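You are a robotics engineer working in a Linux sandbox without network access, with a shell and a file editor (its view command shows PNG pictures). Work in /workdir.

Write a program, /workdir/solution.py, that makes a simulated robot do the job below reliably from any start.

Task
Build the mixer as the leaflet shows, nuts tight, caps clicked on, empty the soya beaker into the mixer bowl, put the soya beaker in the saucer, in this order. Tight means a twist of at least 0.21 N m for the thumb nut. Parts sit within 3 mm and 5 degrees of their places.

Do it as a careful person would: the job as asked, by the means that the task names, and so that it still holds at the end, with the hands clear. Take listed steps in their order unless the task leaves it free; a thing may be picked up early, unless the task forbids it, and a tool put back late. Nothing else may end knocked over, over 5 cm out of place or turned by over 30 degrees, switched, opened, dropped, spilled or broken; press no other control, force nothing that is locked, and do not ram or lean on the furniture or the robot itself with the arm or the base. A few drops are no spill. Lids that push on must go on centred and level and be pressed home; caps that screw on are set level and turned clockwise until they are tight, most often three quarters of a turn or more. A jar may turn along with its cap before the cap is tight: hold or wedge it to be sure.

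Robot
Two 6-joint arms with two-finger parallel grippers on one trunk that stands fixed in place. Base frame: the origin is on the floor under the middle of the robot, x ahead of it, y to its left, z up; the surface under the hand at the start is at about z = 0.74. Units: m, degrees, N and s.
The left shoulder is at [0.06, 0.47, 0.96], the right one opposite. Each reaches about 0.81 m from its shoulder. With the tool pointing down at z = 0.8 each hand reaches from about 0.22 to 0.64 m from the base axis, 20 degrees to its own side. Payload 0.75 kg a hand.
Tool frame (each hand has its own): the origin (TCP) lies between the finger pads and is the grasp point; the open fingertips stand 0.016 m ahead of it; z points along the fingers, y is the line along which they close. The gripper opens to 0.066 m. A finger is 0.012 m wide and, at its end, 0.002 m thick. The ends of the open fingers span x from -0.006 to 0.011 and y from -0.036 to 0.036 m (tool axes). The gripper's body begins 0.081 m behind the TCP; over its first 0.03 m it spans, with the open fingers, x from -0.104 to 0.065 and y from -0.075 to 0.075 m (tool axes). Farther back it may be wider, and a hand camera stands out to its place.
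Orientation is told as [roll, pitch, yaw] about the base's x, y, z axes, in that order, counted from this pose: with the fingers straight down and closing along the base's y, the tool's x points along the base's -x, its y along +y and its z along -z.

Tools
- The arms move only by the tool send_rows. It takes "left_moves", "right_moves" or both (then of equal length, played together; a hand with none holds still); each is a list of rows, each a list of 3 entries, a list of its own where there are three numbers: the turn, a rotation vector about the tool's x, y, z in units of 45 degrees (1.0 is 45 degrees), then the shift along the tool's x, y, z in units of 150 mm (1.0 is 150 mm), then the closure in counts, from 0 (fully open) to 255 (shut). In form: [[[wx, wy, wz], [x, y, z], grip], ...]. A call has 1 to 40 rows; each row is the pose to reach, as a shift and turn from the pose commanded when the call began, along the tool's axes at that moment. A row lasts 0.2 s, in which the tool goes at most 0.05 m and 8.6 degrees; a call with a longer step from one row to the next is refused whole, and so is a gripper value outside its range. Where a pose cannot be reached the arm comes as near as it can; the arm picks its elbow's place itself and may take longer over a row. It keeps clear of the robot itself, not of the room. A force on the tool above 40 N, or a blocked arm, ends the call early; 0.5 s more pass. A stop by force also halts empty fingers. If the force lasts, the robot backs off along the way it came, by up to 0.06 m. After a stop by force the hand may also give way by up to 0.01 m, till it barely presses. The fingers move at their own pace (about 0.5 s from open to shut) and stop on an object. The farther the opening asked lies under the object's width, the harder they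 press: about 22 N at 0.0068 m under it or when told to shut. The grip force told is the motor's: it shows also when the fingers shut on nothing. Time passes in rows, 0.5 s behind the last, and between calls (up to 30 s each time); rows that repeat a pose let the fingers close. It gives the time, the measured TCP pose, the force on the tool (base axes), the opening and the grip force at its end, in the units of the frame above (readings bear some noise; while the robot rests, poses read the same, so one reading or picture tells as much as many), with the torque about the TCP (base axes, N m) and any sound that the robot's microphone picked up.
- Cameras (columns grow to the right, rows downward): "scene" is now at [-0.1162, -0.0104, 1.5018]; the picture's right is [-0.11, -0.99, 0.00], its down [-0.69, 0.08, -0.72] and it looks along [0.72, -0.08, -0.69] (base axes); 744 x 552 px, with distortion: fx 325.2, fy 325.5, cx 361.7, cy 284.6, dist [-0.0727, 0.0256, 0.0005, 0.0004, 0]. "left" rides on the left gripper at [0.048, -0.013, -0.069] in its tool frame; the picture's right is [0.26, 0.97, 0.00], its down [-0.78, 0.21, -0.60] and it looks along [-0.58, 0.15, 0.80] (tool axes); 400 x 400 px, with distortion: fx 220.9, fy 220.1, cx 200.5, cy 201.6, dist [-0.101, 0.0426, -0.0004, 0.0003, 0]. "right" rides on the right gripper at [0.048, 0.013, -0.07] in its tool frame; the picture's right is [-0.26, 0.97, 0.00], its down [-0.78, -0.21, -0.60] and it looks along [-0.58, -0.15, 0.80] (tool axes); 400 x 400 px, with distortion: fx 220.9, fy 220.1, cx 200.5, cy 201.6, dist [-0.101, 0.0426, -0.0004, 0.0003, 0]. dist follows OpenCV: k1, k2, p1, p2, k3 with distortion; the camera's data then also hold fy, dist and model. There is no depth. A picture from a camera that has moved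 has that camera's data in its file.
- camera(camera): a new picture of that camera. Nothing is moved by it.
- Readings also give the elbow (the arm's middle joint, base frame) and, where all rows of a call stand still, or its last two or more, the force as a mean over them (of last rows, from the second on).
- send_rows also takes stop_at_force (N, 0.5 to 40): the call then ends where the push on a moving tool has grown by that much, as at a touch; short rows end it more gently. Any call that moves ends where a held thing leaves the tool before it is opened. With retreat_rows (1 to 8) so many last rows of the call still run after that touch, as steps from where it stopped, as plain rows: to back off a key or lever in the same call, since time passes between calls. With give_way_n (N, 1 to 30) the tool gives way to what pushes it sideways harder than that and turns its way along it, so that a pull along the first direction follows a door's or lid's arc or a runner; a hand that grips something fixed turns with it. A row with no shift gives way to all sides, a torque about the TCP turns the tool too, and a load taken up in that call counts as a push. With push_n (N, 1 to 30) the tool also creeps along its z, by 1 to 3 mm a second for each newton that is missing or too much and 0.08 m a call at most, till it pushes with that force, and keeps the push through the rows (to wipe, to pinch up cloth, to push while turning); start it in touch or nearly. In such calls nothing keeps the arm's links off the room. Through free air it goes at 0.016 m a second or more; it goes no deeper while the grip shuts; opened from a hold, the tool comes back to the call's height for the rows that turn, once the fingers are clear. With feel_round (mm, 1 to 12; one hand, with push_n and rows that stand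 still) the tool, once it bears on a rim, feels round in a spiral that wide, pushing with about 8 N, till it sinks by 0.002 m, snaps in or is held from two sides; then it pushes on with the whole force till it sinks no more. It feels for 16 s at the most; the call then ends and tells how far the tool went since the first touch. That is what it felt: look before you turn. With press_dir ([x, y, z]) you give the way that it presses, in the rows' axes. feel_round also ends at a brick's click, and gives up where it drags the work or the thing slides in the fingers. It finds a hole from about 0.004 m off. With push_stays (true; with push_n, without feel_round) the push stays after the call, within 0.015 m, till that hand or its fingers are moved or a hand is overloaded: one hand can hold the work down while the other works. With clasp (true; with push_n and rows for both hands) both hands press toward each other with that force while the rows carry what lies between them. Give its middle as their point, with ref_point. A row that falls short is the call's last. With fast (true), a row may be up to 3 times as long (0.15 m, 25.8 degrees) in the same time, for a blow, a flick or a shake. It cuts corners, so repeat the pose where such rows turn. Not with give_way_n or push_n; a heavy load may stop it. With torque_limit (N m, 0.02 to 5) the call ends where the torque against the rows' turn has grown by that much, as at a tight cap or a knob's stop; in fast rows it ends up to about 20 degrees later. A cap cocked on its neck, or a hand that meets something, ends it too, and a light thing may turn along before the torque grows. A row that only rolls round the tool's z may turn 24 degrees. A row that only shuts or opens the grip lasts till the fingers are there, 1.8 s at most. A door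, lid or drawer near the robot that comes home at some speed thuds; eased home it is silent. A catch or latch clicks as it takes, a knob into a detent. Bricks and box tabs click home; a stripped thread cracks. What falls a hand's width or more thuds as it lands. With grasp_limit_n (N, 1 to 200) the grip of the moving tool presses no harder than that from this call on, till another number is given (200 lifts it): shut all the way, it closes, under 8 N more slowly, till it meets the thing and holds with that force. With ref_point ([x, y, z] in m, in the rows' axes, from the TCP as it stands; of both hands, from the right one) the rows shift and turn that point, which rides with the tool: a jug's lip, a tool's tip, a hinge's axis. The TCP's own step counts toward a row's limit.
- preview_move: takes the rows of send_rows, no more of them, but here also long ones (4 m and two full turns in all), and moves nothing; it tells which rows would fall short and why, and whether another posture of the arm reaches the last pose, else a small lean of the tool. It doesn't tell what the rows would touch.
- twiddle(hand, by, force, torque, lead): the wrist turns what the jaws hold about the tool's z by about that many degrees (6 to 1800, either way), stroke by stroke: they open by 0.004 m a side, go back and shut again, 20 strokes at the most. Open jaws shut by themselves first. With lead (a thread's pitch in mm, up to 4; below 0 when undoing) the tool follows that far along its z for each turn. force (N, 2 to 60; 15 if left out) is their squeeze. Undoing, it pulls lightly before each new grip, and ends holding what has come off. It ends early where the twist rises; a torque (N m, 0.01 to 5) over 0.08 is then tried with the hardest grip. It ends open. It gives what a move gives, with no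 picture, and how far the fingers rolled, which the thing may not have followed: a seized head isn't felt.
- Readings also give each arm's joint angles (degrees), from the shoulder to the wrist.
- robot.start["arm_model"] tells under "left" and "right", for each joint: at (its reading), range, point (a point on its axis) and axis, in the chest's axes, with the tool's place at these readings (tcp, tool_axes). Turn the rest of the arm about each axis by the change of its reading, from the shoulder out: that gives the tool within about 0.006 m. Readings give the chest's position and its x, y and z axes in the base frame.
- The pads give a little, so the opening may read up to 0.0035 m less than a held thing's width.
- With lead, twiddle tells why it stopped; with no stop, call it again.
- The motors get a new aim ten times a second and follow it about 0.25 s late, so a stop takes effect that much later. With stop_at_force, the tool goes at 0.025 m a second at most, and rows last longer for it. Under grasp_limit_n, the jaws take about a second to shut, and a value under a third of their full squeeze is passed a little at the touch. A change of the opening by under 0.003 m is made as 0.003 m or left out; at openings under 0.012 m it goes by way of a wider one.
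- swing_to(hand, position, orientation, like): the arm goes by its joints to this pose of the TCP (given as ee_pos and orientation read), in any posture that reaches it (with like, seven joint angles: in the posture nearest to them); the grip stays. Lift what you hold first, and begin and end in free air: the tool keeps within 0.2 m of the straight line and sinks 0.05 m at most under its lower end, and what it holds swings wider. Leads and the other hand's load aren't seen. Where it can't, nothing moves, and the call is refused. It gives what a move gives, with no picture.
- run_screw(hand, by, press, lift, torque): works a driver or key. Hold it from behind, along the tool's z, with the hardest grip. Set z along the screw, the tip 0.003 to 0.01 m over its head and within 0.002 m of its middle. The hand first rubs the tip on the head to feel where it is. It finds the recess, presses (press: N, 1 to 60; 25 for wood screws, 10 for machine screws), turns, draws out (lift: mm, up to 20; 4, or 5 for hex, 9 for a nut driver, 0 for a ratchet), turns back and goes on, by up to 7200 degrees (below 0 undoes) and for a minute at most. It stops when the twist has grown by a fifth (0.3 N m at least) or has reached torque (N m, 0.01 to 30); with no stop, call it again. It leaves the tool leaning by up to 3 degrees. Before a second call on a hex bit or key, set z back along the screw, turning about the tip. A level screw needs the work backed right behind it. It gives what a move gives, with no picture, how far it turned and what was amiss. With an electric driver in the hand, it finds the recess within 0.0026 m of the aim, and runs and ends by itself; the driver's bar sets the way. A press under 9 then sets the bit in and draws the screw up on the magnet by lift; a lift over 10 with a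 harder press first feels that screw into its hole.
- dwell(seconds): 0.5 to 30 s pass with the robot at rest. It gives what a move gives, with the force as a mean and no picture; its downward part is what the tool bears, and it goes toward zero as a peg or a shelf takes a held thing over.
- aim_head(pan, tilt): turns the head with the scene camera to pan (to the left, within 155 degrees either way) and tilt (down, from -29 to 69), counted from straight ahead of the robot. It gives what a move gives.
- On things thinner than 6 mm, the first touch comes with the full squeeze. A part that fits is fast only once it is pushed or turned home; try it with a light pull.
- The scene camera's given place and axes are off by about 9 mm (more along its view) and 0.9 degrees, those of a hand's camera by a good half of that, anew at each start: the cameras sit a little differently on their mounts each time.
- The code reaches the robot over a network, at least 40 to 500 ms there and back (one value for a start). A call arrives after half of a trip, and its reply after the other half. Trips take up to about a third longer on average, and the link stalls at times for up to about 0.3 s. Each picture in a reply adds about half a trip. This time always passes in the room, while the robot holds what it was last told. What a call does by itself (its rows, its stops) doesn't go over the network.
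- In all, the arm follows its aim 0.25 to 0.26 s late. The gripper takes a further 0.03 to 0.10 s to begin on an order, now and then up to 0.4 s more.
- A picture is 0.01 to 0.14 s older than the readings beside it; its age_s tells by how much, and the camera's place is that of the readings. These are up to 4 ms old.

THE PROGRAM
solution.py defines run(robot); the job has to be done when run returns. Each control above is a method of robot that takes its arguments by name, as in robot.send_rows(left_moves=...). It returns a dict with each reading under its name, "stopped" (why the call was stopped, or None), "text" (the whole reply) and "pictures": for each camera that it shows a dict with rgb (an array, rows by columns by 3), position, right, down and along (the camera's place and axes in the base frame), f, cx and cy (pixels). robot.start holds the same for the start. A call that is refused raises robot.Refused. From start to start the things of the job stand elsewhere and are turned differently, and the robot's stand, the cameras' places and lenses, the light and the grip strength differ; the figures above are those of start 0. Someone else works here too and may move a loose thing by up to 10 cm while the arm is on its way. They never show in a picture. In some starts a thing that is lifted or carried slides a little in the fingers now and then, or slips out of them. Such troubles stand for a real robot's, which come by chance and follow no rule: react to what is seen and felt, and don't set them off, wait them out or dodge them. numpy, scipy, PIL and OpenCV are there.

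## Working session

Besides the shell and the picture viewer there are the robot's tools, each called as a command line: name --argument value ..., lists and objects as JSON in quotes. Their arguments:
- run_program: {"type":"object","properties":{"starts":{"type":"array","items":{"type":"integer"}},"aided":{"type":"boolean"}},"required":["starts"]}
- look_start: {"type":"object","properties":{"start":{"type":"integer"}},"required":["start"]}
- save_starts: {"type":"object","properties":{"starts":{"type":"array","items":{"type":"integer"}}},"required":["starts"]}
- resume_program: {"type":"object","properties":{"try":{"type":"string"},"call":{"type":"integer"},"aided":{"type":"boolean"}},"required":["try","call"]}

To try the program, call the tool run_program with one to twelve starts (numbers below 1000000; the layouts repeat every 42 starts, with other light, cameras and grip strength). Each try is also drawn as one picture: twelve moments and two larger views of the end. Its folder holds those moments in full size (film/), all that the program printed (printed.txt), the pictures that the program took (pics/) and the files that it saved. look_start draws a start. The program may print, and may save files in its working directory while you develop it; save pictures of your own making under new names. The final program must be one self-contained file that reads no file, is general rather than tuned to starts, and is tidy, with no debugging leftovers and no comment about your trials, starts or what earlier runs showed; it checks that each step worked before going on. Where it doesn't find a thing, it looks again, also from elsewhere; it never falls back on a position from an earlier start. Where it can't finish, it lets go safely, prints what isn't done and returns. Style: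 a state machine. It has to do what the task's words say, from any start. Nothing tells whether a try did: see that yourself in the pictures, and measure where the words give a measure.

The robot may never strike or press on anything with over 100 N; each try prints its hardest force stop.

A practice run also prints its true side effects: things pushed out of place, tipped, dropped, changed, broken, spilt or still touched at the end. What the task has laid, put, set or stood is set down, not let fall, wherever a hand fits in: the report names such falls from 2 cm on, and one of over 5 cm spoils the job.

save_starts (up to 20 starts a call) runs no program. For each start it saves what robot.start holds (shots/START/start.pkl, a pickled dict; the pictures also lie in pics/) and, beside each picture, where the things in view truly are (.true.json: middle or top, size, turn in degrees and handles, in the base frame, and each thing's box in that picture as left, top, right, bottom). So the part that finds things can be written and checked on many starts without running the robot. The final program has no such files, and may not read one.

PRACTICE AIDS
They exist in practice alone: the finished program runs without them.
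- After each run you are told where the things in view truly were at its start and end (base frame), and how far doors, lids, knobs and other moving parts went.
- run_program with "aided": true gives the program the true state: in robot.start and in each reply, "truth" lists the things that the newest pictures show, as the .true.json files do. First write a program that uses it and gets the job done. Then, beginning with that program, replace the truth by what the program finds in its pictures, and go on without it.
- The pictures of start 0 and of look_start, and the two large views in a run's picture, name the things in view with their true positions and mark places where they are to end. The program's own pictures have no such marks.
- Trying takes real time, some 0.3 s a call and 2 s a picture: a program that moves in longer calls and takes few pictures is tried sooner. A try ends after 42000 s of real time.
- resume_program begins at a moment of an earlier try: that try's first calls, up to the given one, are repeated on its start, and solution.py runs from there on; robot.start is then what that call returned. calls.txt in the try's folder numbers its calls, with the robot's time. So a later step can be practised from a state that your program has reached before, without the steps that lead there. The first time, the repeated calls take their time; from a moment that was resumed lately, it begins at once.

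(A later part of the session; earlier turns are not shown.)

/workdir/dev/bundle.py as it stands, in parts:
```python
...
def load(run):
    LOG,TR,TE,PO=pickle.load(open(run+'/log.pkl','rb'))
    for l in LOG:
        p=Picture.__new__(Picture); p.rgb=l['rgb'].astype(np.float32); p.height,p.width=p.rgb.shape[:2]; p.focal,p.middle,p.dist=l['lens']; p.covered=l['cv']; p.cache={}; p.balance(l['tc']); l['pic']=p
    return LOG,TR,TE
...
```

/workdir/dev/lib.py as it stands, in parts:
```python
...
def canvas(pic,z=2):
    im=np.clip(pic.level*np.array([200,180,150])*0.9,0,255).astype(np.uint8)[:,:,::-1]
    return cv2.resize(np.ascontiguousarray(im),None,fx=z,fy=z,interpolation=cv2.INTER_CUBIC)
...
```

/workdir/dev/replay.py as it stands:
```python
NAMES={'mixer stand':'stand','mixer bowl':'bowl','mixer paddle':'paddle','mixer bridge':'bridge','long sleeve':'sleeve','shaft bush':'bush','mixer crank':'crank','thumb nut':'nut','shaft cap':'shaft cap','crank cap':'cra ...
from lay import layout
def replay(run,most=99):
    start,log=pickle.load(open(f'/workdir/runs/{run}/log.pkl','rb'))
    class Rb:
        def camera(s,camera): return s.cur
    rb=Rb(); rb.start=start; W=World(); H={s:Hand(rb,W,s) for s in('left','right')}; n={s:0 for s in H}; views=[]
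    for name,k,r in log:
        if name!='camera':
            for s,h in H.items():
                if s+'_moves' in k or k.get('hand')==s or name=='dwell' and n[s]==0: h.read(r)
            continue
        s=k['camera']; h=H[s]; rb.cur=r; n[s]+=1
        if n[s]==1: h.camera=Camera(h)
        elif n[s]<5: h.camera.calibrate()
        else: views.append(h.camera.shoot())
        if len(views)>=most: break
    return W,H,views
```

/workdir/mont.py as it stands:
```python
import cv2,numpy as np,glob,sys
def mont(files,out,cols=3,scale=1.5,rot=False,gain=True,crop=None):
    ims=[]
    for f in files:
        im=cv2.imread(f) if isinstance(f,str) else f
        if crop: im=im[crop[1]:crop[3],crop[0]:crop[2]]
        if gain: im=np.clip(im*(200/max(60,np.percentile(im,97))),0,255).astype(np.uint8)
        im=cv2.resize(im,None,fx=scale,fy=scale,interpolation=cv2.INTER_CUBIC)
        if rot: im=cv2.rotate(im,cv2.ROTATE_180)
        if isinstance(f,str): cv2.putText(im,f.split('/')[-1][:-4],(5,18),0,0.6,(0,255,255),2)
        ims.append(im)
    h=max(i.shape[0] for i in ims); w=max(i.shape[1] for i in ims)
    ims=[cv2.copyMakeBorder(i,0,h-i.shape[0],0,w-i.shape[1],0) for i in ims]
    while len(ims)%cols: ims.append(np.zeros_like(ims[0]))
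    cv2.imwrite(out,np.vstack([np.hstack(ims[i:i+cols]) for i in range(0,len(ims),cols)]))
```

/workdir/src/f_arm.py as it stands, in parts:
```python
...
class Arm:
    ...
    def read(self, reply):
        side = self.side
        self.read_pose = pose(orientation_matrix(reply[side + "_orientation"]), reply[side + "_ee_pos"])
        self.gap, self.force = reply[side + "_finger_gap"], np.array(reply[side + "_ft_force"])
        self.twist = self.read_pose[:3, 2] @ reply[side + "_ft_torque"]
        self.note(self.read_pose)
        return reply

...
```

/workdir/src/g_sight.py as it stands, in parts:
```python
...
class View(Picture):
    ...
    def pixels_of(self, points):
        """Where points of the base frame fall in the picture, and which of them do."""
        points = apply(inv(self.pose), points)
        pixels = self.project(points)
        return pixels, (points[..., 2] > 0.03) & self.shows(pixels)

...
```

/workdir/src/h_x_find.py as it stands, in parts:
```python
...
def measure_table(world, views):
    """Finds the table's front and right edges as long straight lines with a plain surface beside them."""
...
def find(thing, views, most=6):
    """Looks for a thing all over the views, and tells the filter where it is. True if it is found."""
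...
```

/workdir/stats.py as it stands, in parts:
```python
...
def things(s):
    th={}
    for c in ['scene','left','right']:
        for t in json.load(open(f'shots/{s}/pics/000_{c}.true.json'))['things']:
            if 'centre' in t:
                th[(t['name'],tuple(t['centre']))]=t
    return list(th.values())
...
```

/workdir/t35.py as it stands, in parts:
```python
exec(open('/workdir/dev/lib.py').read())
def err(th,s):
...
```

run_program --starts '[46,54,52,19,16,25]'

```text
start 46: the program ran to its end; ended at 141 s after 60 calls; force stops 0; side effects: none; picture: runs/044_start46/film.png
truly, at the start (base frame, m): mixer stand middle [0.462, -0.037, 0.808], turned -177.0 degrees; mixer bowl middle [0.538, 0.262, 0.776], turned -153.0 degrees; mixer paddle middle [0.55, -0.383, 0.807], turned -134.0 degrees; mixer bridge middle [0.249, -0.06, 0.745], turned -93.0 degrees; long sleeve middle [0.307, -0.312, 0.795], turned -78.0 degrees; long sleeve middle [0.32, -0.371, 0.795], turned -78.0 degrees; shaft bush middle [0.368, -0.602, 0.75], turned 89.0 degrees; mixer crank middle [0.539, -0.554, 0.757], turned 1.0 degrees; thumb nut middle [0.344, -0.174, 0.747], turned 125.0 degrees; thumb nut middle [0.44, -0.236, 0.747], turned 28.0 degrees; shaft cap middle [0.398, -0.438, 0.748], turned 29.0 degrees; crank cap middle [0.313, -0.412, 0.759], turned 52.0 degrees; soya beaker middle [0.339, 0.101, 0.783], turned 14.0 degrees; saucer top [0.298, 0.249, 0.744], turned -78.0 degrees; saucer middle [0.298, 0.249, 0.746], turned -78.0 degrees; peg board middle [0.296, -0.391, 0.753], turned -78.0 degrees
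truly, at the end (base frame, m): mixer stand middle [0.462, -0.037, 0.808], turned -177.0 degrees; mixer bowl middle [0.538, 0.262, 0.776], turned -153.0 degrees; mixer paddle middle [0.55, -0.383, 0.807], turned -134.0 degrees; mixer bridge middle [0.249, -0.06, 0.745], turned -93.0 degrees; long sleeve middle [0.307, -0.312, 0.795], turned -78.0 degrees; long sleeve middle [0.32, -0.371, 0.795], turned -78.0 degrees; shaft bush middle [0.316, -0.608, 0.75], turned 91.0 degrees; mixer crank middle [0.539, -0.554, 0.757], turned 1.0 degrees; thumb nut middle [0.344, -0.174, 0.747], turned 125.0 degrees; thumb nut middle [0.44, -0.236, 0.747], turned 28.0 degrees; shaft cap middle [0.398, -0.438, 0.748], turned 29.0 degrees; crank cap middle [0.313, -0.412, 0.759], turned 52.0 degrees; soya beaker middle [0.339, 0.101, 0.783], turned 14.0 degrees; saucer top [0.298, 0.249, 0.744], turned -78.0 degrees; peg board middle [0.296, -0.391, 0.753], turned -78.0 degrees; saucer middle [0.298, 0.249, 0.746], turned -78.0 degrees
nut 0.3 True
nut 0.4 True
crank cap 1.1 True
crank cap 2.0 True
crank cap 1.6 True
shaft cap 0.1 True
shaft cap 0.6 True
bush 0.2 True
bush 0.6 False

start 54: the program ran to its end; ended at 158 s after 62 calls; force stops 0; side effects: none; picture: runs/044_start54/film.png
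truly, at the start (base frame, m): mixer stand middle [0.49, -0.103, 0.808], turned 91.0 degrees; mixer bowl middle [0.53, 0.263, 0.776], turned -23.0 degrees; mixer paddle middle [0.556, -0.338, 0.807], turned -78.0 degrees; mixer bridge middle [0.314, -0.139, 0.745], turned -93.0 degrees; long sleeve middle [0.412, -0.352, 0.795], turned -111.0 degrees; long sleeve middle [0.391, -0.408, 0.795], turned -111.0 degrees; shaft bush middle [0.515, -0.462, 0.75], turned -49.0 degrees; mixer crank middle [0.652, -0.519, 0.757], turned 169.0 degrees; thumb nut middle [0.319, 0.047, 0.747], turned 101.0 degrees; thumb nut middle [0.377, -0.329, 0.755], turned 53.0 degrees; shaft cap middle [0.263, -0.494, 0.749], turned -72.0 degrees; crank cap middle [0.548, -0.559, 0.751], turned 169.0 degrees; soya beaker middle [0.344, 0.147, 0.783], turned 127.0 degrees; saucer top [0.324, 0.282, 0.744], turned -55.0 degrees; saucer middle [0.324, 0.282, 0.746], turned -55.0 degrees
truly, at the end (base frame, m): mixer stand middle [0.49, -0.103, 0.808], turned 91.0 degrees; mixer bowl middle [0.53, 0.263, 0.776], turned -23.0 degrees; mixer paddle middle [0.556, -0.338, 0.807], turned -78.0 degrees; mixer bridge middle [0.314, -0.139, 0.745], turned -93.0 degrees; long sleeve middle [0.412, -0.352, 0.795], turned -111.0 degrees; long sleeve middle [0.391, -0.408, 0.795], turned -111.0 degrees; shaft bush middle [0.515, -0.462, 0.75], turned -49.0 degrees; mixer crank middle [0.652, -0.519, 0.757], turned 169.0 degrees; thumb nut middle [0.319, 0.047, 0.747], turned 101.0 degrees; thumb nut middle [0.377, -0.329, 0.755], turned 53.0 degrees; shaft cap middle [0.263, -0.494, 0.749], turned -72.0 degrees; crank cap middle [0.548, -0.559, 0.751], turned 169.0 degrees; soya beaker middle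 [0.344, 0.147, 0.783], turned 127.0 degrees; saucer top [0.324, 0.282, 0.744], turned -55.0 degrees; peg board middle [0.359, -0.412, 0.753], turned -111.0 degrees; saucer middle [0.324, 0.282, 0.746], turned -55.0 degrees
nut 0.7 True
nut 0.7 True
crank cap 0.2 True
crank cap 0.9 True
crank cap 0.6 True
shaft cap 3.7 True
shaft cap 9.4 True
shaft cap 1.3 True
bush 0.3 True
bush 0.5 True

start 52: the program ran to its end; ended at 176 s after 62 calls; force stops 0; side effects: none; picture: runs/044_start52/film.png
truly, at the start (base frame, m): mixer stand middle [0.544, -0.026, 0.808], turned 82.0 degrees; mixer bowl middle [0.658, 0.286, 0.776], turned 166.0 degrees; mixer paddle middle [0.619, -0.353, 0.807], turned 11.0 degrees; mixer bridge middle [0.334, -0.013, 0.745], turned -92.0 degrees; long sleeve middle [0.4, -0.306, 0.795], turned -91.0 degrees; long sleeve middle [0.399, -0.366, 0.795], turned -91.0 degrees; shaft bush middle [0.376, -0.509, 0.754], turned 5.0 degrees; mixer crank middle [0.563, -0.221, 0.757], turned 2.0 degrees; thumb nut middle [0.504, -0.416, 0.747], turned 2.0 degrees; thumb nut middle [0.452, -0.234, 0.747], turned 140.0 degrees; shaft cap middle [0.475, -0.504, 0.748], turned 57.0 degrees; crank cap middle [0.621, -0.481, 0.751], turned -124.0 degrees; soya beaker middle [0.349, 0.178, 0.783], turned -92.0 degrees; saucer top [0.468, 0.313, 0.744], turned -73.0 degrees; saucer middle [0.468, 0.313, 0.746], turned -73.0 degrees; peg board middle [0.37, -0.381, 0.753], turned -91.0 degrees
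truly, at the end (base frame, m): mixer stand middle [0.544, -0.026, 0.808], turned 82.0 degrees; mixer bowl middle [0.658, 0.286, 0.776], turned 166.0 degrees; mixer paddle middle [0.619, -0.353, 0.807], turned 11.0 degrees; mixer bridge middle [0.334, -0.013, 0.745], turned -92.0 degrees; long sleeve middle [0.4, -0.306, 0.795], turned -91.0 degrees; long sleeve middle [0.399, -0.366, 0.795], turned -91.0 degrees; shaft bush middle [0.376, -0.509, 0.754], turned 5.0 degrees; mixer crank middle [0.563, -0.221, 0.757], turned 2.0 degrees; thumb nut middle [0.504, -0.416, 0.747], turned 2.0 degrees; thumb nut middle [0.452, -0.234, 0.747], turned 140.0 degrees; shaft cap middle [0.475, -0.504, 0.748], turned 57.0 degrees; crank cap middle [0.621, -0.481, 0.751], turned -124.0 degrees; soya beaker middle [0.349, 0.178, 0.783], turned -92.0 degrees; saucer top [0.468, 0.313, 0.744], turned -73.0 degrees; peg board middle [0.37, -0.381, 0.753], turned -91.0 degrees; saucer middle [0.468, 0.313, 0.746], turned -73.0 degrees
nut 0.3 True
nut 0.5 True
crank cap 0.4 True
crank cap 0.3 True
crank cap 0.9 True
shaft cap 0.3 True
shaft cap 0.6 True
bush 0.2 True
bush 0.5 True
bush 0.8 True

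start 19: the program ran to its end; ended at 134 s after 58 calls; force stops 0; side effects: none; picture: runs/044_start19/film.png
truly, at the start (base frame, m): mixer stand middle [0.474, -0.086, 0.808], turned 172.0 degrees; mixer bowl middle [0.485, 0.165, 0.776], turned 48.0 degrees; mixer paddle middle [0.595, -0.303, 0.807], turned -90.0 degrees; mixer bridge middle [0.257, -0.054, 0.745], turned -79.0 degrees; long sleeve middle [0.319, -0.278, 0.795], turned -73.0 degrees; long sleeve middle [0.336, -0.335, 0.795], turned -73.0 degrees; shaft bush middle [0.436, -0.494, 0.75], turned -52.0 degrees; mixer crank middle [0.507, -0.449, 0.757], turned -108.0 degrees; thumb nut middle [0.272, -0.386, 0.755], turned 103.0 degrees; thumb nut middle [0.467, -0.238, 0.747], turned 83.0 degrees; shaft cap middle [0.452, -0.416, 0.748], turned -88.0 degrees; crank cap middle [0.352, -0.244, 0.755], turned -32.0 degrees; soya beaker middle [0.294, 0.141, 0.783], turned -90.0 degrees; saucer top [0.315, 0.362, 0.744], turned -74.0 degrees; saucer middle [0.315, 0.362, 0.746], turned -74.0 degrees; peg board middle [0.314, -0.358, 0.753], turned -73.0 degrees
truly, at the end (base frame, m): mixer stand middle [0.474, -0.086, 0.808], turned 172.0 degrees; mixer bowl middle [0.485, 0.165, 0.776], turned 48.0 degrees; mixer paddle middle [0.595, -0.303, 0.807], turned -90.0 degrees; mixer bridge middle [0.257, -0.054, 0.745], turned -79.0 degrees; long sleeve middle [0.319, -0.278, 0.795], turned -73.0 degrees; long sleeve middle [0.336, -0.335, 0.795], turned -73.0 degrees; shaft bush middle [0.436, -0.494, 0.75], turned -52.0 degrees; mixer crank middle [0.507, -0.449, 0.757], turned -108.0 degrees; thumb nut middle [0.272, -0.386, 0.755], turned 103.0 degrees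; thumb nut middle [0.467, -0.238, 0.747], turned 83.0 degrees; shaft cap middle [0.452, -0.416, 0.748], turned -88.0 degrees; crank cap middle [0.352, -0.244, 0.755], turned -32.0 degrees; soya beaker middle [0.294, 0.141, 0.783], turned -90.0 degrees; saucer top [0.315, 0.362, 0.744], turned -74.0 degrees; peg board middle [0.314, -0.358, 0.753], turned -73.0 degrees; saucer middle [0.315, 0.362, 0.746], turned -74.0 degrees
nut 0.3 True
nut 0.7 True
crank cap 0.4 True
crank cap 1.3 True
crank cap 0.4 True
shaft cap 0.3 True
shaft cap 0.6 True
bush 0.3 True
bush 0.5 True

start 16: the program ran to its end; ended at 138 s after 52 calls; force stops 0; side effects: none; picture: runs/044_start16/film.png
truly, at the start (base frame, m): mixer stand middle [0.501, -0.026, 0.808], turned -85.0 degrees; mixer bowl middle [0.586, 0.319, 0.776], turned -98.0 degrees; mixer paddle middle [0.658, -0.299, 0.807], turned 58.0 degrees; mixer bridge middle [0.348, -0.049, 0.745], turned -91.0 degrees; long sleeve middle [0.41, -0.295, 0.795], turned -84.0 degrees; long sleeve middle [0.415, -0.355, 0.795], turned -84.0 degrees; shaft bush middle [0.427, -0.22, 0.75], turned -145.0 degrees; mixer crank middle [0.67, -0.061, 0.757], turned 82.0 degrees; thumb nut middle [0.502, -0.496, 0.747], turned 38.0 degrees; thumb nut middle [0.323, -0.131, 0.749], turned 90.0 degrees; shaft cap middle [0.534, -0.23, 0.748], turned 78.0 degrees; crank cap middle [0.436, -0.55, 0.751], turned -149.0 degrees; soya beaker middle [0.356, 0.167, 0.783], turned -118.0 degrees; saucer top [0.368, 0.333, 0.744], turned -81.0 degrees; saucer middle [0.368, 0.333, 0.746], turned -81.0 degrees
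truly, at the end (base frame, m): mixer stand middle [0.501, -0.026, 0.808], turned -85.0 degrees; mixer bowl middle [0.586, 0.319, 0.776], turned -98.0 degrees; mixer paddle middle [0.658, -0.299, 0.807], turned 58.0 degrees; mixer bridge middle [0.348, -0.049, 0.745], turned -91.0 degrees; long sleeve middle [0.41, -0.295, 0.795], turned -84.0 degrees; long sleeve middle [0.415, -0.355, 0.795], turned -84.0 degrees; shaft bush middle [0.427, -0.22, 0.75], turned -145.0 degrees; mixer crank middle [0.67, -0.061, 0.757], turned 82.0 degrees; thumb nut middle [0.502, -0.496, 0.747], turned 38.0 degrees; thumb nut middle [0.323, -0.131, 0.749], turned 90.0 degrees; shaft cap middle [0.534, -0.23, 0.748], turned 78.0 degrees; crank cap middle [0.436, -0.55, 0.751], turned -149.0 degrees; soya beaker middle [0.356, 0.167, 0.783], turned -118.0 degrees; saucer top [0.368, 0.333, 0.744], turned -81.0 degrees; peg board middle [0.389, -0.373, 0.753], turned -84.0 degrees; saucer middle [0.368, 0.333, 0.746], turned -81.0 degrees
NOT FOUND leaflet
nut 0.4 True
nut 0.2 True
crank cap 0.6 True
crank cap 0.8 True
crank cap Setback('no clear way for the right hand')
shaft cap 0.5 True
shaft cap 1.8 True
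bush StopIteration()
bush StopIteration()
bush StopIteration()

start 25: the program ran to its end; ended at 141 s after 59 calls; force stops 0; side effects: none; picture: runs/044_start25/film.png
truly, at the start (base frame, m): mixer stand middle [0.505, -0.025, 0.808], turned -70.0 degrees; mixer bowl middle [0.48, 0.353, 0.776], turned -18.0 degrees; mixer paddle middle [0.569, -0.286, 0.807], turned 0.0 degrees; mixer bridge middle [0.282, -0.05, 0.745], turned -71.0 degrees; long sleeve middle [0.357, -0.336, 0.795], turned -110.0 degrees; long sleeve middle [0.336, -0.392, 0.795], turned -110.0 degrees; shaft bush middle [0.426, -0.28, 0.75], turned -166.0 degrees; mixer crank middle [0.585, -0.394, 0.757], turned -26.0 degrees; thumb nut middle [0.267, 0.067, 0.749], turned -75.0 degrees; thumb nut middle [0.321, -0.479, 0.755], turned -176.0 degrees; shaft cap middle [0.49, -0.479, 0.748], turned 175.0 degrees; crank cap middle [0.681, -0.419, 0.751], turned -169.0 degrees; soya beaker middle [0.339, 0.146, 0.783], turned -4.0 degrees; saucer top [0.288, 0.29, 0.744], turned -87.0 degrees; saucer middle [0.288, 0.29, 0.746], turned -87.0 degrees; peg board middle [0.304, -0.397, 0.753], turned -110.0 degrees
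truly, at the end (base frame, m): mixer stand middle [0.505, -0.025, 0.808], turned -70.0 degrees; mixer bowl middle [0.48, 0.353, 0.776], turned -18.0 degrees; mixer paddle middle [0.569, -0.286, 0.807], turned 0.0 degrees; mixer bridge middle [0.282, -0.05, 0.745], turned -71.0 degrees; long sleeve middle [0.357, -0.336, 0.795], turned -110.0 degrees; long sleeve middle [0.336, -0.392, 0.795], turned -110.0 degrees; shaft bush middle [0.426, -0.28, 0.75], turned -166.0 degrees; mixer crank middle [0.585, -0.394, 0.757], turned -26.0 degrees; thumb nut middle [0.267, 0.067, 0.749], turned -75.0 degrees; thumb nut middle [0.321, -0.479, 0.755], turned -176.0 degrees; shaft cap middle [0.49, -0.479, 0.748], turned 175.0 degrees; crank cap middle [0.681, -0.419, 0.751], turned -169.0 degrees; soya beaker middle [0.339, 0.146, 0.783], turned -4.0 degrees; saucer top [0.288, 0.29, 0.744], turned -87.0 degrees; peg board middle [0.304, -0.397, 0.753], turned -110.0 degrees; saucer middle [0.288, 0.29, 0.746], turned -87.0 degrees
nut 0.5 True
nut 0.6 True
crank cap 0.3 True
crank cap 2.1 True
crank cap 0.7 True
shaft cap 0.2 True
shaft cap 0.6 True
bush 0.4 True
bush 0.5 True
```

```bash
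cd /workdir && cat > t37.py <<'E'
exec(open('/workdir/dev/lib.py').read())
rows=[]; store={}
for s in (46,54,52,19,16,25):
    run=f'044_start{s}'; W,H,V=replay(run); tags=pickle.load(open(f'runs/{run}/tags.pkl','rb'))
    for th in W.things:
        if th.name=='bowl': measure_table(W,V[:10])
        find(th,V[:10])
    row=[]
    for v,k in zip(V[10:],tags):
        th=W.things[k]; px=v.pixels_of(th.middle)[0]
        im=cv2.getRectSubPix(canvas(v,1),(76,76),tuple(map(float,px))); im=cv2.resize(im,None,fx=1.7,fy=1.7,interpolation=cv2.INTER_CUBIC)
        im=(255*(im/255.)**.6).astype(np.uint8); row.append(im)
    rows.append(np.hstack(row+[row[0]*0]*(10-len(row))))
cv2.imwrite('v/a.png',np.vstack(rows))
E
python t37.py; python t35.py 044_start{19,16,25} >/tmp/o; cat /tmp/o; python t37.py
```

```text
19 stand 0.66 -7,-2,2 y-1 8.4s | board 0.77 -8,-3,-9 y-0 2.1s | saucer 0.83 -4,-0,-0 y-0 1.0s | beaker 0.70 -5,-1,-0 t0/0 1.5s | bridge 0.93 -7,-2,0 y-0 1.4s | leaflet 0.79 at [762.734 -74.46 ] yaw -0 1.7s | [ 0.18  -0.643] | bowl 0.85 -4,-3,-0 t0/0 0.9s | sleeve 0.82 -8,-3,1 t0/0 1.3s | sleeve 0.83 -8,-3,1 t0/0 1.4s | nut 0.79 -7,-2,1 t0/0 1.1s | nut 0.77 -7,-3,-0 t0/0 0.8s | crank cap 0.84 -7,-3,-3 t90/104 1.2s | shaft cap 0.94 -7,-4,-0 t0/0 0.8s | paddle 0.86 -6,-4,0 y-0 1.3s | crank 0.75 -7,-3,-0 y-1 9.7s | bush 0.91 -8,-4,-0 t0/0 1.2s
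16 stand 0.71 1,3,2 y1 2.5s | board 0.96 at [ 392.069 -371.482] yaw 96 1.1s | saucer 0.84 1,3,-0 y-0 0.5s | beaker 0.76 1,2,-0 t0/0 0.6s | bridge 0.89 3,-0,0 y1 1.5s | leaflet 0.85 NO 1.7s | [ 0.288 -0.644] | bowl 0.87 1,2,-0 t0/0 2.7s | sleeve 0.90 4,1,0 t0/0 0.9s | sleeve 0.87 3,1,0 t0/0 0.5s | nut 0.84 5,1,0 t0/0 0.6s | nut 0.87 1,-1,-2 t0/20 0.6s | crank cap 0.90 6,2,-0 t90/90 0.9s | shaft cap 0.94 3,3,0 t0/0 0.9s | paddle 0.85 5,3,-0 y0 2.8s | crank 0.60 92,271,0 y9 5.5s | bush 0.59 341,139,5 t90/0 1.0s
25 stand 0.74 1,5,2 y0 2.7s | board 0.90 1,5,-9 y-0 1.2s | saucer 0.86 1,5,-0 y0 0.5s | beaker 0.73 1,5,-0 t0/0 1.7s | bridge 0.93 1,5,0 y0 1.4s | leaflet 0.64 at [764.52  -49.126] yaw 179 1.9s | [ 0.188 -0.64 ] | bowl 0.85 1,4,-0 t0/0 1.6s | sleeve 0.91 1,3,0 t0/0 0.8s | sleeve 0.90 1,3,1 t0/0 2.1s | nut 0.87 0,4,0 t0/0 0.6s | nut 0.78 0,4,-1 t0/25 0.7s | crank cap 0.86 2,4,-0 t90/90 1.0s | shaft cap 0.94 1,4,0 t0/0 0.7s | paddle 0.88 1,4,-0 y0 1.0s | crank 0.81 1,5,0 y-0 1.7s | bush 0.92 1,4,0 t0/0 0.9s
```

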